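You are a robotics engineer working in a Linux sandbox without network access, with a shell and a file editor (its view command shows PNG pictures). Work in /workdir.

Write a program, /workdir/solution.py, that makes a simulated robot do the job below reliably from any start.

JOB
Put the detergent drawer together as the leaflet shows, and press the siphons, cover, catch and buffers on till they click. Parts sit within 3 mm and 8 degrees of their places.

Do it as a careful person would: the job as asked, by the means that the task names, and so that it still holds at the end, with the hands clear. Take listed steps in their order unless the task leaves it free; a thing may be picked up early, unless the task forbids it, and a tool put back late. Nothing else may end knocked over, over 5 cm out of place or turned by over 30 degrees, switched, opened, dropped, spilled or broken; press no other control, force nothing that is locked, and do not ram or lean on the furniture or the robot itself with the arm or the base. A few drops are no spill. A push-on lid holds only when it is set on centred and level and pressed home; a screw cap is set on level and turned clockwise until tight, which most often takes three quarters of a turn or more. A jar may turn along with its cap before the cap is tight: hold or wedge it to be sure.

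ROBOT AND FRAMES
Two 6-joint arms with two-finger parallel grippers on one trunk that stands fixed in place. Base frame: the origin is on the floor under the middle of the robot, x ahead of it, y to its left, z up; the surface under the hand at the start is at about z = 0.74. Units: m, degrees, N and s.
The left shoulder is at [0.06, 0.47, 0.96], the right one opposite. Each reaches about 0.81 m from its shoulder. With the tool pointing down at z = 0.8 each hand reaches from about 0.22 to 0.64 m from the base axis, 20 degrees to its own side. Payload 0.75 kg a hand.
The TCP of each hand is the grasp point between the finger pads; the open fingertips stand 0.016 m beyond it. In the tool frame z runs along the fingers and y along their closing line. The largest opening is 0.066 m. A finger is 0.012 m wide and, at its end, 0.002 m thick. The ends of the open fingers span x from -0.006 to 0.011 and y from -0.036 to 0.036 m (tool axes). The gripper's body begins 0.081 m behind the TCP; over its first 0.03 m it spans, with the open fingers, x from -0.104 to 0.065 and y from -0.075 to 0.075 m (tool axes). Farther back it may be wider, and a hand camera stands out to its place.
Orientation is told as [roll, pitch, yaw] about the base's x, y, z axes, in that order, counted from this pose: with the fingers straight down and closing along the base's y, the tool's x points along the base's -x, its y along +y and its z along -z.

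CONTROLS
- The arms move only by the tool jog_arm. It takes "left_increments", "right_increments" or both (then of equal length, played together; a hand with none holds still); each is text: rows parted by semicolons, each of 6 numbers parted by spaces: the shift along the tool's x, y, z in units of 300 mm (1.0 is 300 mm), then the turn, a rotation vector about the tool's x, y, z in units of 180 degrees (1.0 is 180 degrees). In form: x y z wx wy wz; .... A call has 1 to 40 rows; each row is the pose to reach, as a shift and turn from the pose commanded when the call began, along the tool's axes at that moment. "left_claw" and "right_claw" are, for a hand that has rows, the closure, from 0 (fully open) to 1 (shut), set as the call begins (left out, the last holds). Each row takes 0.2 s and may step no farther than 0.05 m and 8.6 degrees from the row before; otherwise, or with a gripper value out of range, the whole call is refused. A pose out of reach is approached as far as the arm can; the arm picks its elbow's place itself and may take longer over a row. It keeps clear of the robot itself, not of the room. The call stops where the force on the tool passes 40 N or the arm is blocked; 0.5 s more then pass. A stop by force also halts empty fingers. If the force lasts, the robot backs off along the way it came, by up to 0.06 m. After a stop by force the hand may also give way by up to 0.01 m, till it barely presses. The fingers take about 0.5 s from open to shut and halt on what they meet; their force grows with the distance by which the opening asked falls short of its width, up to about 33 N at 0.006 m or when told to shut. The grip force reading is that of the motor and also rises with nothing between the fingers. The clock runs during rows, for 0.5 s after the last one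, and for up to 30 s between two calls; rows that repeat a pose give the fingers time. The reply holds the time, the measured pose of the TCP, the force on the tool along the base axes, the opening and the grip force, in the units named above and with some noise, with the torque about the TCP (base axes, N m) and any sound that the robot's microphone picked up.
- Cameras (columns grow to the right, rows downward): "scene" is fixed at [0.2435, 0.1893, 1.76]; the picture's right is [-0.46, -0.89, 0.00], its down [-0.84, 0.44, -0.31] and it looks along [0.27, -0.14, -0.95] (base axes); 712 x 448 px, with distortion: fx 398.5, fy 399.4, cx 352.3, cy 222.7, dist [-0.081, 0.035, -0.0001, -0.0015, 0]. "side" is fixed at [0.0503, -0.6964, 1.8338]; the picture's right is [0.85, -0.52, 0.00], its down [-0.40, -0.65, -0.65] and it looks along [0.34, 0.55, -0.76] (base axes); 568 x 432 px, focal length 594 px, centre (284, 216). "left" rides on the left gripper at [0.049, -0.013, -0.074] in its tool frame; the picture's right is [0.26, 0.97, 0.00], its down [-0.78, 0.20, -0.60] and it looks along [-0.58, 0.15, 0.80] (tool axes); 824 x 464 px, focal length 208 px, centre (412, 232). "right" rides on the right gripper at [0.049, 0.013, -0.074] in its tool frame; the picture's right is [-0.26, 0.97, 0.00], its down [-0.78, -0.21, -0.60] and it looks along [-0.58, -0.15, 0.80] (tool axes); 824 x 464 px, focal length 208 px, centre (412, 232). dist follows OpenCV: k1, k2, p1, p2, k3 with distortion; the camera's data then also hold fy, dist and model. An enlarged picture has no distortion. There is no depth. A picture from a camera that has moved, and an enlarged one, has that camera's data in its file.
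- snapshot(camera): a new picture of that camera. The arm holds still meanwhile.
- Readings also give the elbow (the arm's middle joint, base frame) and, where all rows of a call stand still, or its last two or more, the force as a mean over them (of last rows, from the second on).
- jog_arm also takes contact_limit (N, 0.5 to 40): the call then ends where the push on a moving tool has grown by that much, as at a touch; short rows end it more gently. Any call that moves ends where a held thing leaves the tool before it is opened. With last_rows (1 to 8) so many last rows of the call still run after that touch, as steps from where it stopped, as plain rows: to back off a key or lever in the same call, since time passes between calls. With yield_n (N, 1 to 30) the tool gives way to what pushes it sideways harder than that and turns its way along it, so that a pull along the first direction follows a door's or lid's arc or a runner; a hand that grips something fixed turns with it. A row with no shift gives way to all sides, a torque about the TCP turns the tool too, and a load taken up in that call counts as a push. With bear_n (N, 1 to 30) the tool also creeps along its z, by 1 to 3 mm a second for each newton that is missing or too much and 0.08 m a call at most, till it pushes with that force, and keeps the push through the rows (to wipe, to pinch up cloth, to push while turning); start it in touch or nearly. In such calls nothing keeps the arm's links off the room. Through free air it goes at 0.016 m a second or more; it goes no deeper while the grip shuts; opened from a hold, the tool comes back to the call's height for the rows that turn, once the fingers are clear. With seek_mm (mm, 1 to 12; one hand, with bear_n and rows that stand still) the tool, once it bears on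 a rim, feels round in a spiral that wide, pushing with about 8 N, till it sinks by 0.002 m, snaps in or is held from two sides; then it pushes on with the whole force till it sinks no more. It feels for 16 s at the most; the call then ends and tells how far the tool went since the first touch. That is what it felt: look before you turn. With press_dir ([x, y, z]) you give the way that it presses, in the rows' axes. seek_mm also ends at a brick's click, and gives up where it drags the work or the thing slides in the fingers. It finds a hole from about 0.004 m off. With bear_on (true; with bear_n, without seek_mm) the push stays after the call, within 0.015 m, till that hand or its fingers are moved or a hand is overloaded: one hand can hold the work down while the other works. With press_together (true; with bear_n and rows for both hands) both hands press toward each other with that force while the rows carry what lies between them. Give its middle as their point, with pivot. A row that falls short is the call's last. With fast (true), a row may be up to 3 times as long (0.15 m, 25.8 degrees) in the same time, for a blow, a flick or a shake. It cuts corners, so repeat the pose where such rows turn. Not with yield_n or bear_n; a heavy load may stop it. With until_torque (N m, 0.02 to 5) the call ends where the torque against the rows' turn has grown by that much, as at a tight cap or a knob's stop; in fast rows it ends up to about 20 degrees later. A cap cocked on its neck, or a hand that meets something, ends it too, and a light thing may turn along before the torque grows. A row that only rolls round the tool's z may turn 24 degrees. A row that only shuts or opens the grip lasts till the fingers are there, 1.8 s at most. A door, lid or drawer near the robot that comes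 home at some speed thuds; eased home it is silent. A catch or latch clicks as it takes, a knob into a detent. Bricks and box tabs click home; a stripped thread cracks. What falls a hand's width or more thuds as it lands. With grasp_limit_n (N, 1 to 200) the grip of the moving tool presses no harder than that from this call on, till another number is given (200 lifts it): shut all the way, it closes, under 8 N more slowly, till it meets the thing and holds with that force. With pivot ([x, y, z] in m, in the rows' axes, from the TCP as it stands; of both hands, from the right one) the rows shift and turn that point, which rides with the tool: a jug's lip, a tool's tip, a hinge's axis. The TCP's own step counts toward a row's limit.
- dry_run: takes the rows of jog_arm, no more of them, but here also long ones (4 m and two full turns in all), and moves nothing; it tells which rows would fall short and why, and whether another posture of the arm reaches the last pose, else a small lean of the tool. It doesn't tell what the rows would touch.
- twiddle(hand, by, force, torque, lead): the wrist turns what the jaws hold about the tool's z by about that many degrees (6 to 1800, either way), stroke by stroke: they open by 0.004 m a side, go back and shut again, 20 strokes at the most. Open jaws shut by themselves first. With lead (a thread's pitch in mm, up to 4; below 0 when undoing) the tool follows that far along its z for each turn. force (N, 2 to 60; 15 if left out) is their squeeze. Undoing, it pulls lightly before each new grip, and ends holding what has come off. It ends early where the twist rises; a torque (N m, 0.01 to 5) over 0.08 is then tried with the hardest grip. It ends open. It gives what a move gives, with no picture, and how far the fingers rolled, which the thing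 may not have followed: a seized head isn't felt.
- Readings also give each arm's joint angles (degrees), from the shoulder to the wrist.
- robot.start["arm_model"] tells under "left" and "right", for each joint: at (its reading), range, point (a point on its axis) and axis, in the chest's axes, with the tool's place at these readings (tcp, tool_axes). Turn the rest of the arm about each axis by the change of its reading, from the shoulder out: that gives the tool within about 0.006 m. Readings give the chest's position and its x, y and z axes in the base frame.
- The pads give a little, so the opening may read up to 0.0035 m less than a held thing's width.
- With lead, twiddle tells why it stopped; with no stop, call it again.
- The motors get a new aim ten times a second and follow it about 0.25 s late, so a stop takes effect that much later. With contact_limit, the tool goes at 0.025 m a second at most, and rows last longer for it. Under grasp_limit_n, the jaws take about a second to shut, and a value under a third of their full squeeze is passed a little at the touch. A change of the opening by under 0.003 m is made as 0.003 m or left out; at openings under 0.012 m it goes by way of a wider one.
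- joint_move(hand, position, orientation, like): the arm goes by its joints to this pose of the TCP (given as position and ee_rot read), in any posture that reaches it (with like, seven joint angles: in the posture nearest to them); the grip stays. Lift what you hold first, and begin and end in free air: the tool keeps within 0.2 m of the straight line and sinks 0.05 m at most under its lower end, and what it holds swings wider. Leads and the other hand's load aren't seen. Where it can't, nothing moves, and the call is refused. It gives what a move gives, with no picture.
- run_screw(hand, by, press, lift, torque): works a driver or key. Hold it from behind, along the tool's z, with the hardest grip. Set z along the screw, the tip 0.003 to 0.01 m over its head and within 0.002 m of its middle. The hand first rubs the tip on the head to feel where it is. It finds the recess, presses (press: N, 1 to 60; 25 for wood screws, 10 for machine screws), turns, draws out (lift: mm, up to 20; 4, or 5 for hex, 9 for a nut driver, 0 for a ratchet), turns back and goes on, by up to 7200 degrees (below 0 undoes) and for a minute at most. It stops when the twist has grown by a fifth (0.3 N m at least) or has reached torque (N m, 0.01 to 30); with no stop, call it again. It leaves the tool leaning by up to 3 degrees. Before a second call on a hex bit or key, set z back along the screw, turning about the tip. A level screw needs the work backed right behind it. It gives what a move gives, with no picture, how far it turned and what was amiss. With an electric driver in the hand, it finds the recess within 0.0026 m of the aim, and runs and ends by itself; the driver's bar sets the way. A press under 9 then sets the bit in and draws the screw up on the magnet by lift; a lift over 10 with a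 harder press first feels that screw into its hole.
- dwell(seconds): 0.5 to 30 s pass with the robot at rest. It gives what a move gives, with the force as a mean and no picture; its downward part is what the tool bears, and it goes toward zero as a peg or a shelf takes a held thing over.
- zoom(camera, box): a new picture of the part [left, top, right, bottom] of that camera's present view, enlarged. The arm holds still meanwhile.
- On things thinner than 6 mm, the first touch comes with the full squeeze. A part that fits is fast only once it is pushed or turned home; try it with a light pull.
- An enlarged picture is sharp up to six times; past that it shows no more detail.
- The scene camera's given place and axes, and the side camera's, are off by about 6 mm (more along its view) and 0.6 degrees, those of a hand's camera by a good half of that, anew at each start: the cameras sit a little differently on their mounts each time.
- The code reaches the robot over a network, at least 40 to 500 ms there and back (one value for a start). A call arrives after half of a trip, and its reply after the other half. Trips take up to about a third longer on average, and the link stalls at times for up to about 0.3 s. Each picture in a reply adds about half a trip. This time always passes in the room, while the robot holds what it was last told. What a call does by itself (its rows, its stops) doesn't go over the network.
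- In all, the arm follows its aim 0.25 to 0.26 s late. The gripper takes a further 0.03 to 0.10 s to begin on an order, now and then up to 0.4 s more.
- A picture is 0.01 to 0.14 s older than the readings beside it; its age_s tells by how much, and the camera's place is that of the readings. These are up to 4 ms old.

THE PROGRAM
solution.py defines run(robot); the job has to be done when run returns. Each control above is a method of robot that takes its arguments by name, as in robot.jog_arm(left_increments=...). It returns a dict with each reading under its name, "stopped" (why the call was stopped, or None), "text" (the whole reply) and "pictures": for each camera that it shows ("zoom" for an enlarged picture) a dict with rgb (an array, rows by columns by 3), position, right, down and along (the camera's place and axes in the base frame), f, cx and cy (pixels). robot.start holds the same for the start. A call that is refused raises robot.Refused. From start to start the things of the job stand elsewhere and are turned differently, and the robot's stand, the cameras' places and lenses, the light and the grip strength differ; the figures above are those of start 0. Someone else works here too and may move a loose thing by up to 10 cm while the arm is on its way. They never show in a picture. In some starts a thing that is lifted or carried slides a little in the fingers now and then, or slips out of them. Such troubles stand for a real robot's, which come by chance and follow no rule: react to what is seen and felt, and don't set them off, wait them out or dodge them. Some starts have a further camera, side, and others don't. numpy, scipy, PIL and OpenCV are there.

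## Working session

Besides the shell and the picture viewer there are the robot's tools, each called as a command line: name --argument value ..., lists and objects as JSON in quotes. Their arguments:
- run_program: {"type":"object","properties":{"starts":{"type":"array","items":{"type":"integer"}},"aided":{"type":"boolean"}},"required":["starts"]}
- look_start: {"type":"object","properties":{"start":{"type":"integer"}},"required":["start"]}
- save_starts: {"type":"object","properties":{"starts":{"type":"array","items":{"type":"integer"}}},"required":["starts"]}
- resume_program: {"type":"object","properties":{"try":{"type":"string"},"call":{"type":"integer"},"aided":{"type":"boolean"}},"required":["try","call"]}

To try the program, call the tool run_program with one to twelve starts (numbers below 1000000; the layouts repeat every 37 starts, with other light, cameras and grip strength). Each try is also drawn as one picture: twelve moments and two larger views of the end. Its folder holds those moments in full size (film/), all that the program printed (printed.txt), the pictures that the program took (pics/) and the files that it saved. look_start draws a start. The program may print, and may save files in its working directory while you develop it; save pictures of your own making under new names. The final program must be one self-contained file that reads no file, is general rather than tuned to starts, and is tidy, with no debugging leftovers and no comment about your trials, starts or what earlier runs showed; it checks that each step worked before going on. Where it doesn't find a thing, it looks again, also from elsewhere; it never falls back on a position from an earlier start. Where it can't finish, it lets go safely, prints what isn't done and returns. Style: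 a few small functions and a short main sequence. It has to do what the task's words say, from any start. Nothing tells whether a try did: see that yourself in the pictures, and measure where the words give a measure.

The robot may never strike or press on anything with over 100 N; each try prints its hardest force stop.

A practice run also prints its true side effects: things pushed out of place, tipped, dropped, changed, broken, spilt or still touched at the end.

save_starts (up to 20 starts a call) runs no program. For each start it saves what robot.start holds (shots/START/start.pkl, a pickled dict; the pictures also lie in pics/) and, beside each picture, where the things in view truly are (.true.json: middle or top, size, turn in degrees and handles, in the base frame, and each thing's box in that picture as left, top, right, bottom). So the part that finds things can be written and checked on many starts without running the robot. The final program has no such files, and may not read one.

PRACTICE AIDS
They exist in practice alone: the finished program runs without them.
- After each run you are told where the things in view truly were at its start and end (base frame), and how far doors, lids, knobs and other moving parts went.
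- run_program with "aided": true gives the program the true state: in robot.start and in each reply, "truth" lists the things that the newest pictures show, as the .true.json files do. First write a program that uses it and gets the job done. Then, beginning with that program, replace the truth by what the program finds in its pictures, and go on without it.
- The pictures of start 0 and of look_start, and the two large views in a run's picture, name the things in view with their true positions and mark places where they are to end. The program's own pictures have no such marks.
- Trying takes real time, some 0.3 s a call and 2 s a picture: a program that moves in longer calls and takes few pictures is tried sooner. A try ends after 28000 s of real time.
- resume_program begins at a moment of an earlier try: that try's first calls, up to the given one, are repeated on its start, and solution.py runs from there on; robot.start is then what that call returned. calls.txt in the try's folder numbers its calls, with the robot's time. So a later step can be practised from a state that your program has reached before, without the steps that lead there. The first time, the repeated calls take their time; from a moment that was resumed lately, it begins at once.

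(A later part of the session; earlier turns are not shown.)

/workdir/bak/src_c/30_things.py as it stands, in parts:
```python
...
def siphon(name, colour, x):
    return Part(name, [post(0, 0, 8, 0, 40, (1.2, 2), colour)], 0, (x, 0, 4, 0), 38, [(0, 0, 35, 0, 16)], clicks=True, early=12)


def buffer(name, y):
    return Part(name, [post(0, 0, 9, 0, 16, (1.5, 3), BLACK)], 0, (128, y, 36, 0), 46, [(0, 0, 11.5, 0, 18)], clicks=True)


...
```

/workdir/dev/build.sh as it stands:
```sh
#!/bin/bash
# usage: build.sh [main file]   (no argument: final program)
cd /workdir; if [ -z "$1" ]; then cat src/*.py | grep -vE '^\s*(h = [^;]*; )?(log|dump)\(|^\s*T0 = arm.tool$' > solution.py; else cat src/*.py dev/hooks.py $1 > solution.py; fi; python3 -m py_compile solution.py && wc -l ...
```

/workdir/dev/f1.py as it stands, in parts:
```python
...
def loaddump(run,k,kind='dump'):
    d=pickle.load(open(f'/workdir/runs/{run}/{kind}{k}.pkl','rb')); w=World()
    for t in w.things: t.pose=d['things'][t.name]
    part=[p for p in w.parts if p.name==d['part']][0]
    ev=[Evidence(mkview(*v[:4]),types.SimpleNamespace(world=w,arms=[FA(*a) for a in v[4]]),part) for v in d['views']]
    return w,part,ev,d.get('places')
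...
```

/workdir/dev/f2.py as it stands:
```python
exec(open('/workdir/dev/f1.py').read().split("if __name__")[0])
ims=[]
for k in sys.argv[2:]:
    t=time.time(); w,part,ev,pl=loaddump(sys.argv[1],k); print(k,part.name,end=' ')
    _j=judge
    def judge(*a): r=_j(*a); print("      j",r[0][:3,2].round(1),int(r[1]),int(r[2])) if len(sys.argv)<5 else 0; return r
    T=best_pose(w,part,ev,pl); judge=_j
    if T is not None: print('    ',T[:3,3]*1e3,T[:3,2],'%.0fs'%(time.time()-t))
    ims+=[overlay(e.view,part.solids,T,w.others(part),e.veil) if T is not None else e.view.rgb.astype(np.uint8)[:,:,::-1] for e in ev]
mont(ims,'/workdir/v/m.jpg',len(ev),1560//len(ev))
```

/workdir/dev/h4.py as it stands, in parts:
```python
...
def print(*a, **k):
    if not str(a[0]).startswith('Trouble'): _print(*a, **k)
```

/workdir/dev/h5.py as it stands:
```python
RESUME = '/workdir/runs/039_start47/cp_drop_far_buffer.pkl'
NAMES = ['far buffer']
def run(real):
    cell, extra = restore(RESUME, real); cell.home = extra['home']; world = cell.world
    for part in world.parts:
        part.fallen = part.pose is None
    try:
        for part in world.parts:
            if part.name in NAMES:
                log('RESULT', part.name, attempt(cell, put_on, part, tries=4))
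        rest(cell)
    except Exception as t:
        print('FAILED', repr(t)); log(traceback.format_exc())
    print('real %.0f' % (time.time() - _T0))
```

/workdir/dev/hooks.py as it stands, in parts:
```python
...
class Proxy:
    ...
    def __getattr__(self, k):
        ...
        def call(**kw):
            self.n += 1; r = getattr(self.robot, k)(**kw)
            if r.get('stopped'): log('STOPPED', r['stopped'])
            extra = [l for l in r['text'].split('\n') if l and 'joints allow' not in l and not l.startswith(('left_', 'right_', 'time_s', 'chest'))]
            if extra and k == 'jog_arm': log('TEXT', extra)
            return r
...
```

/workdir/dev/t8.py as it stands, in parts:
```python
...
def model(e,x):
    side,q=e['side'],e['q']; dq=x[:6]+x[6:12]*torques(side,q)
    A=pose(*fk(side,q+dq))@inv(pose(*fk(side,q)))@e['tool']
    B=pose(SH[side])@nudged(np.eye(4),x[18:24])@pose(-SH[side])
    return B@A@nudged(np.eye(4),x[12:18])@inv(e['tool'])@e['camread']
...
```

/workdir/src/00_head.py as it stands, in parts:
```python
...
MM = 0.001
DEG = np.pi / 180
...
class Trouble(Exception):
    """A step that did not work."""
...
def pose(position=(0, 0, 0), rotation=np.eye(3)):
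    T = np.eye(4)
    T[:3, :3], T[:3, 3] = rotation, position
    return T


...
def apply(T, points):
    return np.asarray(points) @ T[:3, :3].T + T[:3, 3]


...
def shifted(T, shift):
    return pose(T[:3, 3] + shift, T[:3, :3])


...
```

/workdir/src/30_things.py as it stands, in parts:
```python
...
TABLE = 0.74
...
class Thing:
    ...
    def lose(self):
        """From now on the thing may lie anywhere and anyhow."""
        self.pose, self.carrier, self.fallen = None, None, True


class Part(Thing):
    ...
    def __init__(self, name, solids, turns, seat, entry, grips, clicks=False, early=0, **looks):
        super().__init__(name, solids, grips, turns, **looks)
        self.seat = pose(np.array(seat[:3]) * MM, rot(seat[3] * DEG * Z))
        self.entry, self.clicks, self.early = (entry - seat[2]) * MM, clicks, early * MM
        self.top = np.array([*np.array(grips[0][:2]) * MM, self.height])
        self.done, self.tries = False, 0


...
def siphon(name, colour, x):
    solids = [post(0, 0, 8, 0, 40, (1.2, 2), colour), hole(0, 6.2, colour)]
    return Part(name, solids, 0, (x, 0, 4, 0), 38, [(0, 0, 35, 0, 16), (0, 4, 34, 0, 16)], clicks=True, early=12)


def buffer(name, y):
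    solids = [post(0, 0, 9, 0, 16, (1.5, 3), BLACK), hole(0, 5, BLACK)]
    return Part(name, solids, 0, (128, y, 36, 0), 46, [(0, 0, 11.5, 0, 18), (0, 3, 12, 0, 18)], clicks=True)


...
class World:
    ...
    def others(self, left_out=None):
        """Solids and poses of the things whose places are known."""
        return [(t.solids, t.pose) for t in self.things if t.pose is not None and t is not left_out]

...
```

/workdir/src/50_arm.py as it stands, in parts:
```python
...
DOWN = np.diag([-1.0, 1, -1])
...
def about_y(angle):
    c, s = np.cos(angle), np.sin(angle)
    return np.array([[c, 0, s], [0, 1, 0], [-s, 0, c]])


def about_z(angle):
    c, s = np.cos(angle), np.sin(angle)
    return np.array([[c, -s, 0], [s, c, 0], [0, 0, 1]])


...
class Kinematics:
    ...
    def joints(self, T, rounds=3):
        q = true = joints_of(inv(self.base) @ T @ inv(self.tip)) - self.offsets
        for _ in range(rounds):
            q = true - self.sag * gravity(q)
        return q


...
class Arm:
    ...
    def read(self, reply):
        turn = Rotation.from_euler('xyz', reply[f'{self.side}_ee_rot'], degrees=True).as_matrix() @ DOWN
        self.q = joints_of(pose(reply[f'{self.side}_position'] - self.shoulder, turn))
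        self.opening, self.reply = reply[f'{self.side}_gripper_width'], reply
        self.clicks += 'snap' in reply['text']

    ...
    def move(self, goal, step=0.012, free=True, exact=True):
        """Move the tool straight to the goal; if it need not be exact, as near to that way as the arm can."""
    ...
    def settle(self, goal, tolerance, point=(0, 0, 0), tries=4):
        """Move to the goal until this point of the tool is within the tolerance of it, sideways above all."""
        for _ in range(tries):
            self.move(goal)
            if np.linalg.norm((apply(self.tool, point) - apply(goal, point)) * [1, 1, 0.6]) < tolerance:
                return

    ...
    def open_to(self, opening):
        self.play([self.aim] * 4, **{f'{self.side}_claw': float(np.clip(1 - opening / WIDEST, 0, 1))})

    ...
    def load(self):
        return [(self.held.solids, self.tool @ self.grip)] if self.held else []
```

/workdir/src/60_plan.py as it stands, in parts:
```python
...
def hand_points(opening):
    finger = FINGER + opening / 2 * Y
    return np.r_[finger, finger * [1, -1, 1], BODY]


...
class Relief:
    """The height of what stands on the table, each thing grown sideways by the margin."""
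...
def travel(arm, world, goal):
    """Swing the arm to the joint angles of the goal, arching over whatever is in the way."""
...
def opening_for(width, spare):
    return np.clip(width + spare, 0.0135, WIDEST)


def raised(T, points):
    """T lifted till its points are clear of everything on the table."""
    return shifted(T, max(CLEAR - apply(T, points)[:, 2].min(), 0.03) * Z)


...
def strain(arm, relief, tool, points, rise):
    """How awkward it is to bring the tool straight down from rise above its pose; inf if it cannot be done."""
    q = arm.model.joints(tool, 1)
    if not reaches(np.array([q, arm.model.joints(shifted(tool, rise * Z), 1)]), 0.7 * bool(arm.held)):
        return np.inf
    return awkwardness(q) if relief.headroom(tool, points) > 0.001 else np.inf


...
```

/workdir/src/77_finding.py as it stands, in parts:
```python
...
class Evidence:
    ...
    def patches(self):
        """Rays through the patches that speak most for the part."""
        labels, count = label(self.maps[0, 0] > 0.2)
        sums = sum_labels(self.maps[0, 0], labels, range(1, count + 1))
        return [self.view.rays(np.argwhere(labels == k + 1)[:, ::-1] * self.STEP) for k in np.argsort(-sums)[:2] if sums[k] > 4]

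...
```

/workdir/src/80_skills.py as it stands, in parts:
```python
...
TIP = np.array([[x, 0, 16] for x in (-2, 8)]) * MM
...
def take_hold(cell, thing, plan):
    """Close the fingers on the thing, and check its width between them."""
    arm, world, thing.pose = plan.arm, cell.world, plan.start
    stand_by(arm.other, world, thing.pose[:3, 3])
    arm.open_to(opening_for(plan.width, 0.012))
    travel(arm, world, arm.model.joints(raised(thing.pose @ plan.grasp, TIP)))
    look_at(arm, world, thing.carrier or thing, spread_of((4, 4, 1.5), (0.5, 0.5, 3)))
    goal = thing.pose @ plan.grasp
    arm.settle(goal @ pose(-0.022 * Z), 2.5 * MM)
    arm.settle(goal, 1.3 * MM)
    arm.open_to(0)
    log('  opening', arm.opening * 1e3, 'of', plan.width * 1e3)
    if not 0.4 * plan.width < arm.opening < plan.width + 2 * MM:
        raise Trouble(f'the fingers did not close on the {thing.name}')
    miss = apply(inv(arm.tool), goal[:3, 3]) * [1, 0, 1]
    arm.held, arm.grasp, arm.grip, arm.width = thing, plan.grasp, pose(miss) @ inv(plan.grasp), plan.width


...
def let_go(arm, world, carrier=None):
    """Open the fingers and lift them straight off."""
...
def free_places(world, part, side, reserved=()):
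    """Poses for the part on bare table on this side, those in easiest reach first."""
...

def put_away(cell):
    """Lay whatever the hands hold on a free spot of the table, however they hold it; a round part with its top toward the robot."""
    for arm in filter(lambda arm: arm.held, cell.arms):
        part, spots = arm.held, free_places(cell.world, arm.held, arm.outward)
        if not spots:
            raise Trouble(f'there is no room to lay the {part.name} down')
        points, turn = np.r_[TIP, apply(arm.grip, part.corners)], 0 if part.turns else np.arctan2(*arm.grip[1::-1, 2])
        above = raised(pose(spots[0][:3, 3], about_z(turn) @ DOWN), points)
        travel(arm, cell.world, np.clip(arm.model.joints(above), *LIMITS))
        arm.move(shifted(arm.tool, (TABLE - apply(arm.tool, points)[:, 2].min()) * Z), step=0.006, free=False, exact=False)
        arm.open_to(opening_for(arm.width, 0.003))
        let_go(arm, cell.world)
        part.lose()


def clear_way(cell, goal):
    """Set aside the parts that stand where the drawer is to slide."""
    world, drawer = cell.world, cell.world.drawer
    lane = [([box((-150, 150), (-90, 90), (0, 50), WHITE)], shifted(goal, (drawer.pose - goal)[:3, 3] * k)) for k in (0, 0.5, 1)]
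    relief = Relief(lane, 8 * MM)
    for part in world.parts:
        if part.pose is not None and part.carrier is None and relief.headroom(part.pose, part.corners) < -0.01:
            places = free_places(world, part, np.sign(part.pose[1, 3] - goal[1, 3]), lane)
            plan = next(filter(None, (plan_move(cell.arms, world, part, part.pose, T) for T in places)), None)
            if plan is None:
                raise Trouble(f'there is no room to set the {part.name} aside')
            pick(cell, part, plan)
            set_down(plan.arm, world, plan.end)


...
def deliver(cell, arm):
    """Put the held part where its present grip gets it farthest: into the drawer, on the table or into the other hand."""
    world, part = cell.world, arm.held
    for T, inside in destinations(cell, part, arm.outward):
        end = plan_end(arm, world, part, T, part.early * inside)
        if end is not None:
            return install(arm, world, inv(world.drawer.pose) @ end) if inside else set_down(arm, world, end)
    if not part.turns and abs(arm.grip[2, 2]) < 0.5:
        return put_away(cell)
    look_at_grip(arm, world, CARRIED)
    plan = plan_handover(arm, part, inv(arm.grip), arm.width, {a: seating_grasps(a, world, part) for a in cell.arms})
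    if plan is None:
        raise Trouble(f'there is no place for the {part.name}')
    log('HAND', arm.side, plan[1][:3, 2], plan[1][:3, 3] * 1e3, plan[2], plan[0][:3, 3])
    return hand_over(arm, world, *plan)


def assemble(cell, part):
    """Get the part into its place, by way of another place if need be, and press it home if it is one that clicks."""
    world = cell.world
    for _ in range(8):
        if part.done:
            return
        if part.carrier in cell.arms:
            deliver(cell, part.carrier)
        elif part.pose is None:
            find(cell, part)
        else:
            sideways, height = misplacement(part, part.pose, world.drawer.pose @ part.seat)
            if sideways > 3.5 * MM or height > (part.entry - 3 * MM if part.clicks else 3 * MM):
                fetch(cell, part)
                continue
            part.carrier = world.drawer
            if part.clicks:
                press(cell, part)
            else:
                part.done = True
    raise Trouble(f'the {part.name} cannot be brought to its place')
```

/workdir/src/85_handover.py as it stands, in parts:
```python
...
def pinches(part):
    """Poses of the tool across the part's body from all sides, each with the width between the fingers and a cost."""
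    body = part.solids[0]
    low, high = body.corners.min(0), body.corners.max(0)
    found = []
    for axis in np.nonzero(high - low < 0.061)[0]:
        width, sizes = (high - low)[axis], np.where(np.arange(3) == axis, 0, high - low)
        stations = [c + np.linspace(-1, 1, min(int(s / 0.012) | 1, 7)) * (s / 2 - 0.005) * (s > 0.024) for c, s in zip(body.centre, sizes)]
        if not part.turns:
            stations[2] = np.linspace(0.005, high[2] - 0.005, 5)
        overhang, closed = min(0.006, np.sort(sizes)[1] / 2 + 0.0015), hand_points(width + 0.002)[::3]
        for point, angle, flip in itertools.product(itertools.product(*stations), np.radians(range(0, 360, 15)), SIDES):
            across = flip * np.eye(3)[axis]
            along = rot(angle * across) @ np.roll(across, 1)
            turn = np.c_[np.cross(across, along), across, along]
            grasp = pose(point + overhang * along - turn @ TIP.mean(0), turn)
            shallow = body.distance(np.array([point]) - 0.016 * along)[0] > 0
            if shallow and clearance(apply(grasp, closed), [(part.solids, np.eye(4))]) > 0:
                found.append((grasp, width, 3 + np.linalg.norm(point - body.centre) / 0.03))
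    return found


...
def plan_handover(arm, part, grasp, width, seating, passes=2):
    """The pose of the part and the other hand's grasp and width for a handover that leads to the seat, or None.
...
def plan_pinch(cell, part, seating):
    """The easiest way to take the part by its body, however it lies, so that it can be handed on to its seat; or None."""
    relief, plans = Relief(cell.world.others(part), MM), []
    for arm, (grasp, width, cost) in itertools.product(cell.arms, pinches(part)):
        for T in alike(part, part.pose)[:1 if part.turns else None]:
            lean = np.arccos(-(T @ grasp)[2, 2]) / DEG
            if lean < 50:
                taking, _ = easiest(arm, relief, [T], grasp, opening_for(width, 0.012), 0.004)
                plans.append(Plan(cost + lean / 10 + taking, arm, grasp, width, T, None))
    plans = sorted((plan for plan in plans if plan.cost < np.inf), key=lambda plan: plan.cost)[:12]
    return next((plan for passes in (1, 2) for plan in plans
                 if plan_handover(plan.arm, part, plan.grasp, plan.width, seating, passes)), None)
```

```bash
cd /workdir; grep -vE "move|measure|judge|locate" runs/041_start47/log.txt | cut -c1-170 | head -120
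```

```text
  41   poses 6 [(1.35, -0.1), (1.19, 0.0), (0.65, -0.3)]
  68 PLAN far_buffer right cost 3.7 pinch P [ 0. -1.  0.] [ 0. 10.  5.] 0.018000000000000002
 102   fit 31 look_at far buffer s0.73 n57 [ 1.4  0.3 -2.1] [-0.1  0.7 -0.7] 0.1s
 102   fit 32 look_at far buffer s0.74 n58 [ 0.1 -0.  -0.3] [-0.   0.2 -0. ] 0.0s
 111   opening 15.0 of 18.000000000000004
 226   poses 4 [(1.32, -0.1), (1.22, 0.0)]
 273 PLAN far_buffer right cost 3.6 pinch P [ 0. -1.  0.] [ 0. 10.  5.] 0.018000000000000002
 311   fit 53 look_at far buffer s0.76 n56 [ 1.5  0.  -2.4] [0.  0.8 0.4] 0.1s
 311   fit 54 look_at far buffer s0.77 n57 [ 0.  -0.  -0.2] [0.  0.2 0. ] 0.1s
 321   opening 15.0 of 18.000000000000004
 456   poses 4 [(1.51, 0.0), (0.86, -0.0)]
 496 PLAN far_buffer right cost 3.1 pinch P [ 0. -1.  0.] [ 0. 10.  5.] 0.018000000000000002
 533   fit 75 look_at far buffer s0.76 n58 [-0.8  0.2  1.1] [-0.   1.  -0.4] 0.1s
 533   fit 76 look_at far buffer s0.76 n58 [-0.  0. -0.] [-0.   0.2  0. ] 0.1s
 543   opening 14.6 of 18.000000000000004
 550 TROUBLE the far buffer cannot be brought to its place ['  File "solution.py", line 1735, in assemble']
 687   poses 4 [(1.47, 0.0)]
 716 PLAN far_buffer right cost 3.4 pinch P [ 0. -1.  0.] [ 0. 10.  5.] 0.018000000000000002
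 756   fit 103 look_at far buffer s0.77 n59 [-1.   0.3  1.4] [0.  1.  0.4] 0.1s
 756   fit 104 look_at far buffer s0.78 n59 [-0. -0.  0.] [-0.   0.2 -0.1] 0.0s
 765   opening 14.6 of 18.000000000000004
 878   poses 4 [(1.41, -0.0), (0.82, 0.0)]
 913 PLAN far_buffer right cost 3.5 pinch P [0. 1. 0.] [  0. -10.   5.] 0.018000000000000002
 944   fit 125 look_at far buffer s0.77 n59 [-1.1  0.3  1.3] [0.  1.  0.2] 0.1s
 944   fit 126 look_at far buffer s0.78 n59 [-0. -0.  0.] [-0.   0.2 -0.1] 0.0s
 950   opening 15.0 of 18.000000000000004
1049   poses 4 [(1.36, 0.0), (1.2, -0.0)]
1049 TROUBLE the far buffer cannot be brought to its place ['  File "solution.py", line 1735, in assemble']
1112   poses 4 [(1.41, 0.0), (0.89, -0.0)]
1148 PLAN far_buffer right cost 3.4 pinch P [ 0. -1.  0.] [ 0. 10.  5.] 0.018000000000000002
1171   fit 180 look_at far buffer s0.75 n57 [-0.3  0.3  0.5] [-0.   1.   0.7] 0.0s
1171   fit 181 look_at far buffer s0.77 n58 [ 0.  -0.  -0.1] [-0.   0.2 -0. ] 0.0s
1180   opening 15.0 of 18.000000000000004
1259   poses 6 [(1.32, -0.1), (1.21, 0.0), (0.66, 0.0), (0.62, 0.3)]
1261 PLAN far_buffer right cost 10.1 lean -48 [-0.    7.27 19.21] 0.018000000000000002 True
1282   fit 212 look_at far buffer s0.74 n49 [-0.1  1.1 -3.4] [ 0.1  1.  -0.1] 0.0s
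1282   fit 213 look_at far buffer s0.75 n49 [ 0.1  0.  -0.4] [-0.   0.3  0. ] 0.0s
1287 TEXT ['stops so far: 1, the hardest at 40 N']
1288 TEXT ['stops so far: 1, the hardest at 40 N']
1288 TEXT ['stops so far: 1, the hardest at 40 N']
1289 TEXT ['stops so far: 1, the hardest at 40 N']
1291 TEXT ['stops so far: 1, the hardest at 40 N']
1294 TEXT ['stops so far: 1, the hardest at 40 N']
1300 TEXT ['stops so far: 1, the hardest at 40 N']
1302 TEXT ['stops so far: 1, the hardest at 40 N']
1318 TEXT ['stops so far: 1, the hardest at 40 N']
1322 TEXT ['stops so far: 1, the hardest at 40 N']
1328 TEXT ['stops so far: 1, the hardest at 40 N']
1333 TEXT ['stops so far: 1, the hardest at 40 N']
1339 TEXT ['stops so far: 1, the hardest at 40 N']
1349   poses 4 [(1.28, 0.0), (1.18, -0.0)]
1371 PLAN far_buffer right cost 3.5 pinch P [0. 1. 0.] [  0. -10.  11.] 0.018000000000000002
1397 TEXT ['stops so far: 1, the hardest at 40 N']
1398 TEXT ['stops so far: 1, the hardest at 40 N']
1400 TEXT ['stops so far: 1, the hardest at 40 N']
1403 TEXT ['stops so far: 1, the hardest at 40 N']
1404   fit 247 look_at far buffer s0.54 n49 [-0.6  0.1  0.6] [-0.1  0.5  0.5] 0.1s
1404   fit 248 look_at far buffer s0.55 n50 [-0.   0.   0.1] [-0.   0.1  0.1] 0.1s
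1406 TEXT ['stops so far: 1, the hardest at 40 N']
1407 TEXT ['stops so far: 1, the hardest at 40 N']
1408 TEXT ['stops so far: 1, the hardest at 40 N']
1408 TEXT ['stops so far: 1, the hardest at 40 N']
1409 TEXT ['stops so far: 1, the hardest at 40 N']
1411 TEXT ['stops so far: 1, the hardest at 40 N']
1411   opening 14.6 of 18.000000000000004
1414 TEXT ['stops so far: 1, the hardest at 40 N']
1418 TEXT ['stops so far: 1, the hardest at 40 N']
1444 TEXT ['stops so far: 1, the hardest at 40 N']
1448 TEXT ['stops so far: 1, the hardest at 40 N']
1452 TEXT ['stops so far: 1, the hardest at 40 N']
1454 TEXT ['stops so far: 1, the hardest at 40 N']
1455 TEXT ['stops so far: 1, the hardest at 40 N']
1456 TEXT ['stops so far: 1, the hardest at 40 N']
1459 TEXT ['stops so far: 1, the hardest at 40 N']
1463 TEXT ['stops so far: 1, the hardest at 40 N']
1467 TEXT ['stops so far: 1, the hardest at 40 N']
1470 TEXT ['stops so far: 1, the hardest at 40 N']
1472 TEXT ['stops so far: 1, the hardest at 40 N']
1476 TEXT ['stops so far: 1, the hardest at 40 N']
1481 TEXT ['stops so far: 1, the hardest at 40 N']
1486 TEXT ['stops so far: 1, the hardest at 40 N']
1492 TEXT ['stops so far: 1, the hardest at 40 N']
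1502   poses 4 [(1.43, 0.0), (1.19, -0.1)]
1503 PLAN far_buffer right cost 7.4 lean -44 [-0.    6.76 19.49] 0.018000000000000002 True
1515 TEXT ['stops so far: 1, the hardest at 40 N']
1516 TEXT ['stops so far: 1, the hardest at 40 N']
1517 TEXT ['stops so far: 1, the hardest at 40 N']
1521 TEXT ['stops so far: 1, the hardest at 40 N']
1522   fit 269 look_at far buffer s0.70 n44 [-0.4 -0.3 -5.2] [0.  0.4 0.3] 0.0s
1522   fit 270 look_at far buffer s0.72 n45 [-0.1 -0.  -0.5] [ 0.  0. -0.] 0.0s
1524 TEXT ['stops so far: 1, the hardest at 40 N']
1525 TEXT ['stops so far: 1, the hardest at 40 N']
1526 TEXT ['stops so far: 1, the hardest at 40 N']
1527 TEXT ['stops so far: 1, the hardest at 40 N']
1528 TEXT ['stops so far: 1, the hardest at 40 N']
1531 TEXT ['stops so far: 1, the hardest at 40 N']
1531   opening 15.0 of 18.000000000000004
1535 TEXT ['stops so far: 1, the hardest at 40 N']
1537 TEXT ['stops so far: 1, the hardest at 40 N']
1544 TEXT ['stops so far: 1, the hardest at 40 N']
1546 TEXT ['stops so far: 1, the hardest at 40 N']
1548   fit 271 look_at drawer s0.71 n220 [ 0.  -0.5  1.3] [-0.2 -0.2 -0.2] 0.2s
1548   fit 272 look_at drawer s0.71 n219 [-0.  0.  0.] [-0.  0. -0.] 0.2s
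1553   fit 275 fit_part far buffer s0.33 n56 [-0.6  2.6 -2.3] [7.4 3.6 1.6] 0.1s
1553   fit 276 fit_part far buffer s0.40 n67 [-2.   3.5 -2.7] [8.6 7.2 0.2] 0.2s
1557 TEXT ['stops so far: 1, the hardest at 40 N']
1559   fit 277 look_at drawer s0.74 n169 [-0.1  0.5  0. ] [ 0.1 -0.1  0.2] 0.2s
1559   fit 278 look_at drawer s0.74 n167 [ 0.   0.1 -0. ] [ 0. -0. -0.] 0.2s
1563   fit 281 fit_part far buffer s0.41 n69 [ 0.4  0.7 -0.2] [ 0.  -0.2  0.1] 0.1s
1563   fit 282 fit_part far buffer s0.41 n70 [ 0.4  0.7 -0.2] [-0.1 -0.1 -0.1] 0.1s
1566 TEXT ['stops so far: 1, the hardest at 40 N']
1567 TEXT ['stops so far: 1, the hardest at 40 N']
1570 TEXT ['stops so far: 1, the hardest at 40 N']
1570   tap far buffer [-1.48  0.66 -4.25  0.02  0.53 -0.15]
1571   fit 283 look_at drawer s0.73 n126 [ 0.4 -0.7  0.2] [ 0.1 -0.  -0.2] 0.1s
1571   fit 284 look_at drawer s0.73 n125 [0.  0.1 0. ] [ 0. -0. -0.] 0.1s
1576   fit 287 fit_part far buffer s0.27 n49 [ 0.8 -0.4  0.7] [ 0.9 -0.5  1.1] 0.1s
1576   fit 288 fit_part far buffer s0.61 n106 [ 4.8 -5.5  4.1] [-8.6 -7.1 -0.7] 0.1s
1576   ends -2.0355754845323757 1.4803564965513594
1581 TEXT ['stops so far: 1, the hardest at 40 N']
```

```bash
cd /workdir; python3 - <<'E'
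s=open('src/30_things.py').read()
s=s.replace("[(0, 0, 35, 0, 16), (0, 4, 34, 0, 16)], clicks","[(0, 0, 35, 0, 16)], clicks").replace("[(0, 0, 11.5, 0, 18), (0, 3, 12, 0, 18)], clicks","[(0, 0, 11.5, 0, 18)], clicks")
s=s.replace('''        self.done, self.tries = False, 0
''','''        self.squat = not turns and self.height < 2 * self.radius
        self.done, self.tries = False, 0
''')
open('src/30_things.py','w').write(s)
s=open('src/80_skills.py').read()
a=s.index('def put_away'); b=s.index('def clear_way')
s=s[:a]+'''def put_away(cell):
    """Lay whatever the hands hold on a free spot of the table. A squat part is tipped there, so that it may come to stand."""
    for arm in filter(lambda arm: arm.held, cell.arms):
        part, relief, spots = arm.held, Relief(cell.world.others(), 5 * MM), free_places(cell.world, arm.held, arm.outward)
        points, turn = np.r_[TIP, apply(arm.grip, part.corners)], about_z(np.pi * (part.squat and arm.grip[0, 2] > 0.5)) @ DOWN
        tools = (pose(T[:3, 3], about_y(-lean * DEG) @ turn) for lean in range(54 * part.squat, -1, -3) for T in spots)
        tools = (shifted(T, (TABLE + 0.004 - apply(T, points)[:, 2].min()) * Z) for T in tools)
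        tool = next((T for T in tools if strain(arm, relief, T, hand_points(arm.opening), 0.08) < np.inf), None)
        if tool is None:
            raise Trouble(f'there is no room to lay the {part.name} down')
        travel(arm, cell.world, arm.model.joints(raised(tool, points)))
        arm.move(shifted(tool, -0.002 * Z), step=0.006, free=False)
        arm.open_to(opening_for(arm.width, 0.003))
        let_go(arm, cell.world)
        part.lose()


'''+s[b:]
s=s.replace("    if not part.turns and abs(arm.grip[2, 2]) < 0.5:\n","    if part.squat:\n")
s=s.replace("for _ in range(8):\n        if part.done","for _ in range(12):\n        if part.done")
open('src/80_skills.py','w').write(s)
s=open('src/85_handover.py').read()
s=s.replace("    for axis in np.nonzero(high - low < 0.061)[0]:","    for axis in np.nonzero(high - low < [0.061, 0.061, 0.061 * bool(part.turns)])[0]:")
s=s.replace("                 if plan_handover(plan.arm, part, plan.grasp","                 if part.squat or plan_handover(plan.arm, part, plan.grasp")
open('src/85_handover.py','w').write(s)
s=open('dev/hooks.py').read()
s=s.replace("'time_s', 'chest'","'time_s', 'chest', 'stops so far'")
open('dev/hooks.py','w').write(s)
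E
dev/build.sh dev/h5.py
```

```text
2062 solution.py
```

resume_program --try "039_start47" --call 775

```text
start 47: the program ran to its end; ended at 1985 s after 165 calls; force stops 1, the hardest at 44 N; side effects: none; picture: runs/042_start47/film.png
truly, at the start (base frame, m): long divider middle [0.552, 0.18, 0.768], turned -1.0 degrees; long divider middle [0.551, 0.132, 0.768], turned -1.0 degrees; liquid gate middle [0.677, -0.305, 0.776], turned -107.0 degrees; prewash baffle middle [0.723, -0.319, 0.776], turned -107.0 degrees; powder sieve middle [0.695, -0.413, 0.771], turned -104.0 degrees; drawer front middle [0.637, 0.258, 0.77], turned -106.0 degrees; blue siphon middle [0.596, -0.307, 0.76], turned -113.0 degrees; pink siphon middle [0.556, -0.305, 0.76], turned -102.0 degrees; softener cover middle [0.621, -0.434, 0.749], turned -82.0 degrees; rubber buffer middle [0.393, -0.213, 0.748], turned -86.0 degrees; rubber buffer middle [0.414, -0.289, 0.748], turned -65.0 degrees; release catch middle [0.38, -0.346, 0.749], turned -114.0 degrees; detergent drawer middle [0.55, -0.082, 0.773], turned -90.0 degrees; divider holder middle [0.552, 0.158, 0.748], turned -91.0 degrees; gate holder middle [0.7, -0.312, 0.748], turned -107.0 degrees
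truly, at the end (base frame, m): long divider middle [0.378, -0.078, 0.768], turned -94.0 degrees; long divider middle [0.422, -0.082, 0.769], turned 86.0 degrees; liquid gate middle [0.354, -0.097, 0.776], turned 177.0 degrees; prewash baffle middle [0.446, -0.064, 0.778], turned -4.0 degrees; powder sieve middle [0.44, -0.156, 0.778], turned -94.0 degrees; drawer front middle [0.637, 0.258, 0.77], turned -106.0 degrees; blue siphon middle [0.394, -0.164, 0.767], turned -127.0 degrees; pink siphon middle [0.405, -0.018, 0.767], turned -155.0 degrees; softener cover middle [0.395, -0.146, 0.801], turned -94.0 degrees; rubber buffer middle [0.441, -0.211, 0.787], turned -41.0 degrees; rubber buffer middle [0.404, -0.284, 0.748], turned 106.0 degrees; release catch middle [0.38, -0.346, 0.749], turned -114.0 degrees
Trouble: the right arm stopped: stopped in row 1 (right hand): the force on the tool passed its limit at 44 N (the readings are from after the stop); the commanded pose is now the measured one.
Trouble: the far buffer cannot be reached.
real 508
```

```bash
cd /workdir; grep -vE "measure|judge|locate|fit " runs/042_start47/log.txt | cut -c1-170 | grep -B8 -A3 -E "STOPPED" | head -40;  grep -E "PLAN|poses|TROUB|opening|RESULT" runs/042_start47/log.txt | cut -c1-150
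```

```text
  34   poses 6 [(1.37, -0.1), (1.19, 0.0), (0.78, 0.2)]
  49 PLAN far_buffer right cost 4.0 pinch P [ 1.  0. -0.] [-10.   0.   5.] 0.018000000000000002
  75 TROUBLE the right arm stopped: stopped in row 1 (right hand): the force on the tool passed its limit at 44 N (the readings are from after the sto
 132   poses 4 [(1.38, -0.0), (1.1, 0.0)]
 146 PLAN far_buffer right cost 3.6 pinch P [0. 1. 0.] [  0. -10.   5.] 0.018000000000000002
 172   opening 15.0 of 18.000000000000004
 281   poses 6 []
 331   poses 0 []
 373   poses 5 [(0.22, 0.0)]
 381 TROUBLE the far buffer cannot be reached ['  File "solution.py", line 1696, in fetch']
 437   poses 6 [(1.55, 1.0), (1.25, -1.0)]
 439 PLAN far_buffer right cost 0.3 lean 0 [ 0.  -2.5 19.5] 0.018000000000000002 True
 457   opening 14.6 of 18.000000000000004
 503 RESULT far buffer True
```

View /workdir/runs/042_start47/film.png

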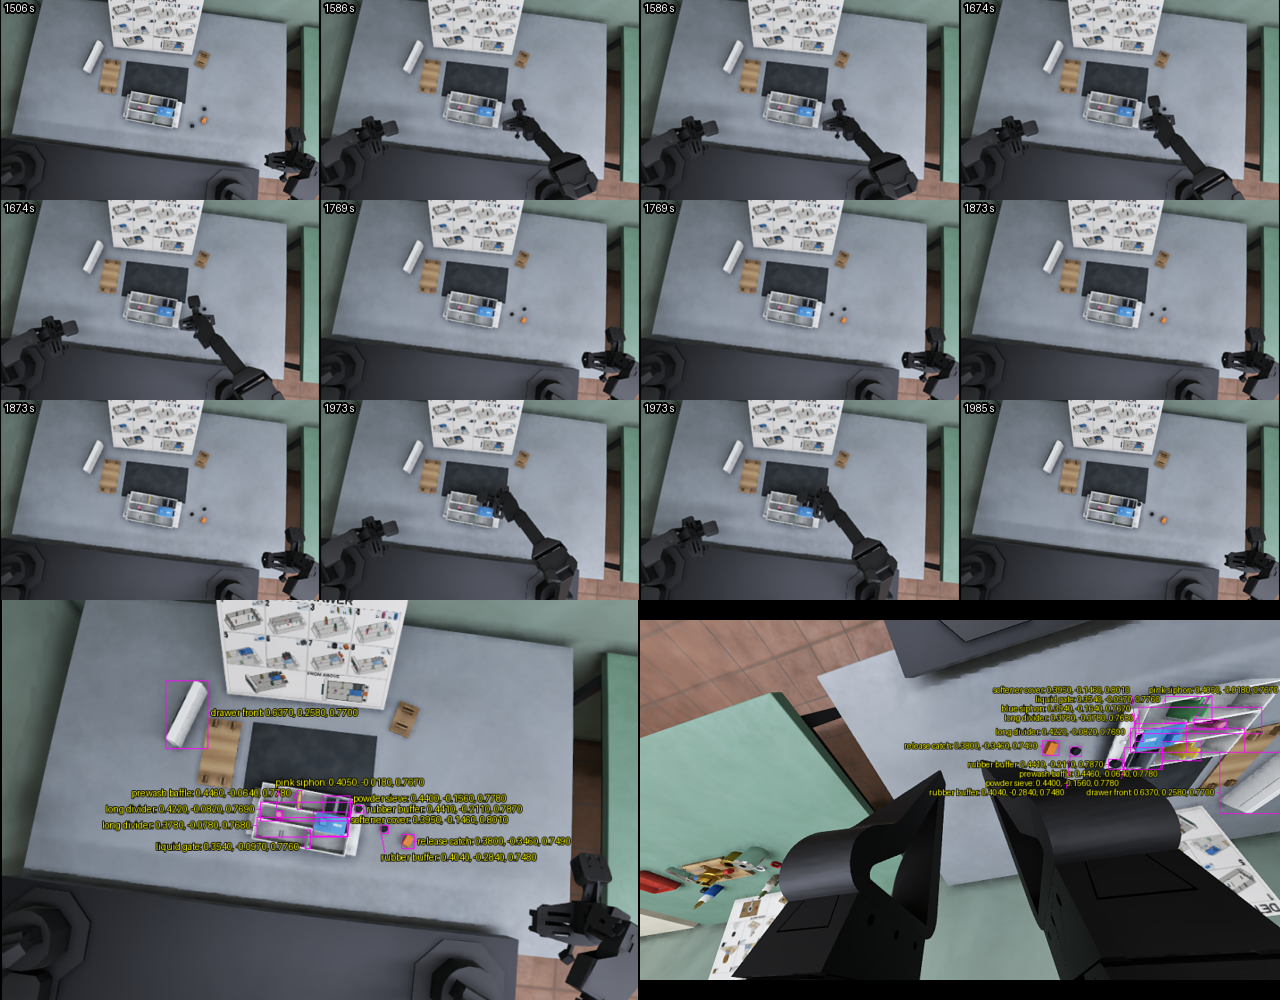

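```bash
cd /workdir; sed -n '/  49 PLAN/,/  75 TROUBLE/p' runs/042_start47/log.txt | cut -c1-190; ls runs/042_start47/*.pkl; cat dev/f1.py | head -30; python3 dev/f2.py 042_start47 3 4 5 2>&1 | tail -20
```

```text
  49 PLAN far_buffer right cost 4.0 pinch P [ 1.  0. -0.] [-10.   0.   5.] 0.018000000000000002
  64    move l 17 q [-50. -15. 127.  -4.  62.  13.] err [-0.1  1.  -0.9] dq [ 0.34  0.13  0.04 -0.37  0.17  0.03] 
  69    move r 17 q [ 29.  10. 125.   7.  40.   8.] err [-0.9 -1.2  0.7] dq [-0.09 -0.31  0.3  -0.06 -0.02  0.18] 
  70   fit 31 look_at far buffer s0.74 n55 [ 1.6  0.9 -2.3] [-0.2  0.9 -0.2] 0.1s
  70   fit 32 look_at far buffer s0.74 n55 [ 0.1  0.  -0.3] [-0.   0.2 -0.1] 0.0s
  71    move r 5 q [ 29.  20. 126.  11.  31.   4.] err [-2.4  0.1 -2.1] dq [0.12 0.35 0.01 0.23 0.28 0.11] 
  72    move r 1 q [ 29.  20. 126.  11.  31.   4.] err [ 0.4  0.3 -0.5] dq [ 0.13  0.11 -0.05 -0.34 -0.18  0.25] 
  72    move r 2 q [ 29.  24. 126.  12.  27.   3.] err [-0.4 -0.9  3. ] dq [-0.11 -0.59  0.13 -0.19  0.53  0.43] 
  73    move r 1 q [ 29.  24. 126.  12.  27.   3.] err [-0.3 -0.9  3. ] dq [-0.11 -0.58  0.13 -0.21  0.51  0.65] 
  74    move r 1 q [ 29.  24. 126.  12.  27.   3.] err [-0.3 -0.9  3. ] dq [-0.11 -0.58  0.13 -0.21  0.51  0.65] 
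  74    move r 1 q [ 29.  24. 126.  12.  27.   3.] err [-0.2 -0.9  3. ] dq [-0.14 -0.54  0.03 -0.22  0.66  0.65] 
  75 STOPPED stopped in row 1 (right hand): the force on the tool passed its limit at 44 N (the readings are from after the stop); the commanded pose is now the measured one
  75 TEXT ['stopped in row 1 (right hand): the force on the tool passed its limit at 44 N (the readings are from after the stop); the commanded pose is now the measured one']
  75 TROUBLE the right arm stopped: stopped in row 1 (right hand): the force on the tool passed its limit at 44 N (the readings are from after the stop); the commanded pose is now the measur
runs/042_start47/dump1.pkl
runs/042_start47/dump2.pkl
runs/042_start47/dump3.pkl
runs/042_start47/dump4.pkl
runs/042_start47/dump5.pkl
runs/042_start47/dump6.pkl
runs/042_start47/fits.pkl
runs/042_start47/over1.pkl
runs/042_start47/over2.pkl
runs/042_start47/over3.pkl
runs/042_start47/over6.pkl
exec(open('/workdir/dev/all.py').read())
import types
def mkview(rgb,f,c,P): return View(dict(rgb=rgb,f=f,cx=c[0]+.5,cy=c[1]+.5,right=P[:3,0],down=P[:3,1],along=P[:3,2],position=P[:3,3]))
class FA:
    def __init__(s,t,o): s.tool,s.opening=t,o
    hand=Arm.hand
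def loaddump(run,k,kind='dump'):
    d=pickle.load(open(f'/workdir/runs/{run}/{kind}{k}.pkl','rb')); w=World()
    for t in w.things: t.pose=d['things'][t.name]
    part=[p for p in w.parts if p.name==d['part']][0]
    ev=[Evidence(mkview(*v[:4]),types.SimpleNamespace(world=w,arms=[FA(*a) for a in v[4]]),part) for v in d['views']]
    return w,part,ev,d.get('places')
def showmap(e,k=0):
    m=e.maps[0,k]; im=np.zeros(m.shape+(3,),np.uint8); im[...,1]=np.clip(m,0,1)*255; im[...,2]=np.clip(-m,0,1)*120
    return cv2.resize(im,tuple(int(v) for v in e.view.size),interpolation=cv2.INTER_NEAREST)
if __name__=='__main__' and len(sys.argv)>2:
    ims=[]
    for k in sys.argv[2:]:
        w,part,ev,pl=loaddump(sys.argv[1],k.lstrip('o'),'over' if k[0]=='o' else 'dump')
        for e in ev: ims+=[e.view.rgb.astype(np.uint8)[:,:,::-1].copy(),showmap(e,0),showmap(e,1)]
    mont(ims,'/workdir/v/m.jpg',3,500)
3 far buffer   poses 3 []
4 far buffer   poses 0 []
5 far buffer   poses 8 [(0.22, -0.0), (0.21, 0.0)]
     [454.94  43.03 754.73] [ 1.   -0.03 -0.01] 16s
```

```bash
cd /workdir; python3 dev/f1.py 042_start47 o3 3; python3 - <<'E'
import pickle
for k in (3,4,5,6):
    d=pickle.load(open(f'/workdir/runs/042_start47/dump{k}.pkl','rb')); print(k,d['places'].mean(0),d['things']['near buffer'][:3,3])
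E
```

```text
3 [ 0.4281436  -0.20728372  0.7864215 ] [ 0.42546822 -0.34080506  0.73990294]
4 [ 0.38164688 -0.10320149  0.77459781] [ 0.42546822 -0.34080506  0.73990294]
5 [0.44393303 0.05674586 0.77462785] [ 0.42546822 -0.34080506  0.73990294]
6 [ 0.42140051 -0.33430897  0.77410025] [ 0.39172803 -0.28008181  0.73986079]
```

View /workdir/v/m.jpg

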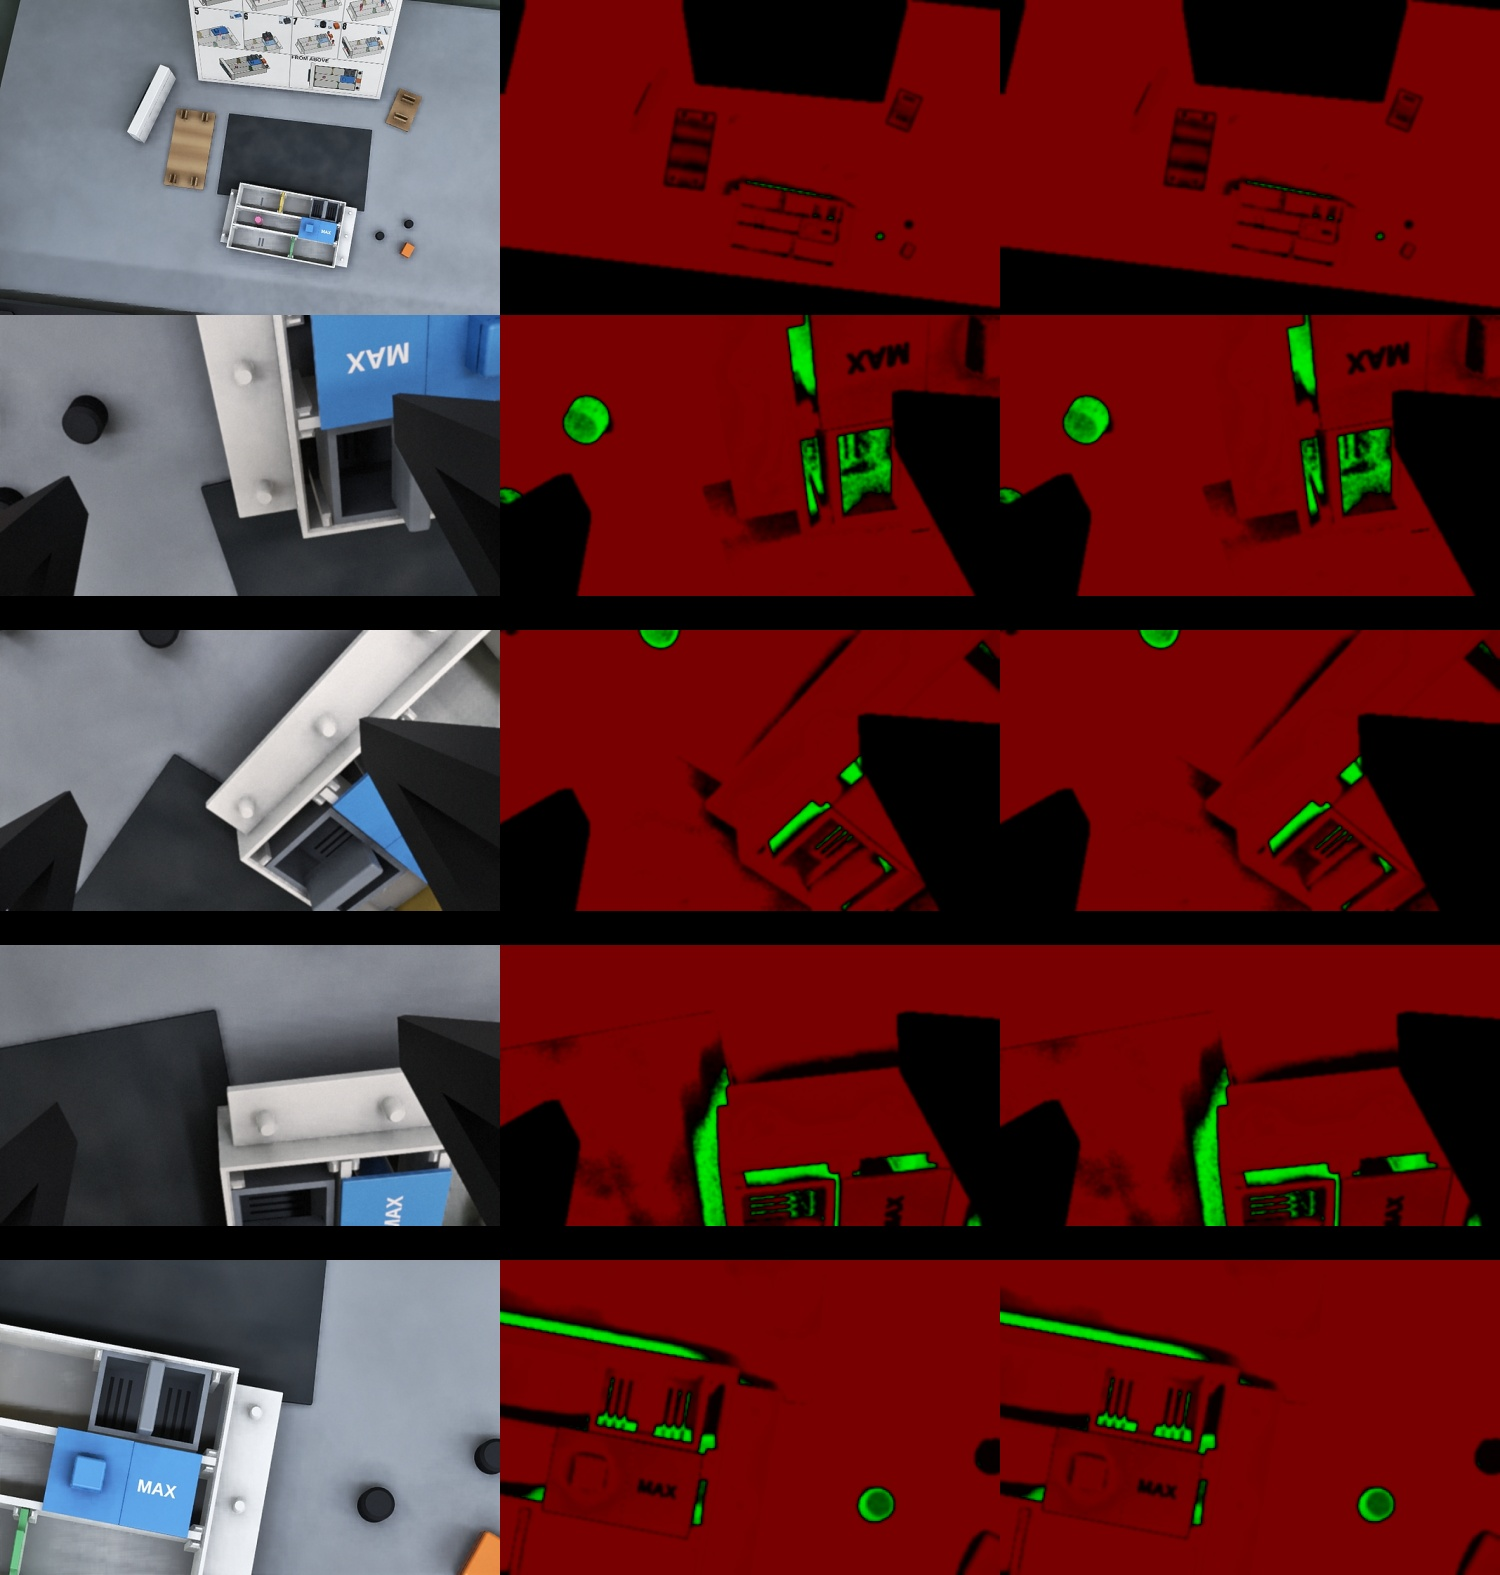

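```bash
cd /workdir; ls runs/03[57]*/dump*.pkl | tr '\n' ' '; grep -h "poses" runs/039*/log.txt runs/04*/log.txt | sed -E 's/.*poses [0-9]+ \[\(?([-0-9.]*).*/\1/' | sort -n | tr '\n' ' '; for r in $(ls -d runs/035* runs/037_start47); do n=$(ls $r/dump*.pkl 2>/dev/null | sed -E 's/.*dump([0-9]+).pkl/\1/' | sort -n | head -5 | tr '\n' ' '); echo $r $n; [ -n "$n" ] && timeout 250 python3 dev/f2.py $(basename $r) $n $n 2>&1 | grep poses | head -5; done
```

```text
runs/035_start40/dump1.pkl runs/035_start40/dump10.pkl runs/035_start40/dump11.pkl runs/035_start40/dump12.pkl runs/035_start40/dump13.pkl runs/035_start40/dump14.pkl runs/035_start40/dump15.pkl runs/035_start40/dump16.pkl runs/035_start40/dump17.pkl runs/035_start40/dump18.pkl runs/035_start40/dump19.pkl runs/035_start40/dump2.pkl runs/035_start40/dump20.pkl runs/035_start40/dump21.pkl runs/035_start40/dump22.pkl runs/035_start40/dump23.pkl runs/035_start40/dump24.pkl runs/035_start40/dump25.pkl runs/035_start40/dump26.pkl runs/035_start40/dump3.pkl runs/035_start40/dump4.pkl runs/035_start40/dump5.pkl runs/035_start40/dump6.pkl runs/035_start40/dump7.pkl runs/035_start40/dump8.pkl runs/035_start40/dump9.pkl runs/037_start47/dump1.pkl runs/037_start47/dump10.pkl runs/037_start47/dump11.pkl runs/037_start47/dump2.pkl runs/037_start47/dump3.pkl runs/037_start47/dump4.pkl runs/037_start47/dump5.pkl runs/037_start47/dump6.pkl runs/037_start47/dump7.pkl runs/037_start47/dump8.pkl runs/037_start47/dump9.pkl    0.22 1.21 1.27 1.28 1.32 1.32 1.33 1.34 1.35 1.36 1.36 1.37 1.38 1.38 1.4 1.4 1.41 1.41 1.41 1.43 1.47 1.51 1.55 1.62 1.7 2.18 2.21 2.27 runs/035_start40 1 2 3 4 5
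1 green gate   poses 16 [(0.89, -0.0), (0.89, -0.3), (0.74, -0.1), (0.27, 0.2), (0.24, 0.1)]
2 green gate   poses 17 [(0.99, -0.0), (0.81, -0.0), (0.81, -0.1), (0.81, -0.2), (0.58, -0.1)]
3 yellow baffle   poses 10 [(3.38, 0.0), (1.07, -0.0), (0.09, -0.1), (0.07, -0.1)]
4 pink siphon   poses 3 [(0.41, 0.0), (0.36, -0.0)]
5 blue siphon   poses 4 [(0.96, -0.0), (0.93, 0.0)]
runs/037_start47 1 2 3 4 5
1 pink siphon   poses 2 [(-0.22, 1.0), (-0.22, 1.0)]
2 pink siphon   poses 2 [(-0.22, 1.0), (-0.22, 1.0)]
3 pink siphon   poses 2 [(-0.13, 1.0), (-0.21, 1.0)]
4 pink siphon   poses 2 [(-0.13, 1.0), (-0.19, 1.0)]
5 pink siphon   poses 2 [(-0.19, 1.0), (-0.22, 1.0)]
```

```bash
cd /workdir; python3 - <<'E'
s=open('src/77_finding.py').read()
s=s.replace("np.argsort(-sums)[:2] if sums[k] > 4]","np.argsort(-sums)[:3] if sums[k] > 1.5]")
open('src/77_finding.py','w').write(s)
s=open('src/80_skills.py').read()
s=s.replace('''    arm.settle(goal, 1.3 * MM)
    arm.open_to(0)
''','''    arm.settle(goal, 1.3 * MM)
    if arm.tool[2, 3] > goal[2, 3] + 2.5 * MM:      # the fingertips stand on something
        arm.move(shifted(arm.tool, 0.001 * Z), free=False)
    arm.open_to(0)
''')
open('src/80_skills.py','w').write(s)
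E
cat > /tmp/t.py <<'E'
import sys; sys.argv=sys.argv[:1]
exec(open('/workdir/dev/f1.py').read())
import glob
for f in sorted(glob.glob('/workdir/runs/0[34][0-9]*/over*.pkl')):
    run,k=f.split('/')[-2],f.split('over')[-1][:-4]
    if run[:3] in ('041','040','037'): continue
    try: w,part,ev,_=loaddump(run,k,'over')
    except Exception as e: print(run,k,e); continue
    e=ev[0]; labels,count=label(e.maps[0,0]>0.2); sums=sum_labels(e.maps[0,0],labels,range(1,count+1))
    print(run,k,part.name,np.sort(sums)[::-1][:5].round(1))
E
python3 /tmp/t.py 2>&1 | tail -40; dev/build.sh dev/h4.py
```

```text
035_start40 1 green gate [126.7]
035_start40 12 catch [29.7]
035_start40 13 front [45.9 20.3 19.3  4.9  0.7]
035_start40 3 yellow baffle [153.7]
035_start40 4 pink siphon [13.5]
035_start40 5 blue siphon [35.1]
035_start40 6 cover [40.7]
035_start40 7 near buffer [26.3 11.9  9.8  1.3]
039_start47 1 green gate [165.3]
039_start47 10 near buffer [7.8 2.1 1.7 1.6 1.5]
039_start47 11 catch [23.2]
039_start47 2 green gate [165.3]
039_start47 3 green gate [165.7]
039_start47 4 pink siphon [36.1]
039_start47 5 sieve [41.9 11.9  6.2  5.5  2. ]
039_start47 7 far buffer [8.7 1.8 1.8 1.8 1.7]
039_start47 8 far buffer [8.4 3.7 1.8 1.7 1.4]
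039_start47 9 near buffer [7.  1.9 1.8 1.6 1.5]
042_start47 1 far buffer [8.6 2.  1.7 1.6 1.4]
042_start47 2 far buffer [8.6 1.7 1.4 1.4 1.3]
042_start47 3 far buffer [3.6 1.6 1.5 1.5 1.5]
042_start47 6 far buffer [6.  1.8 1.7 1.6 1.4]
2086 solution.py
```

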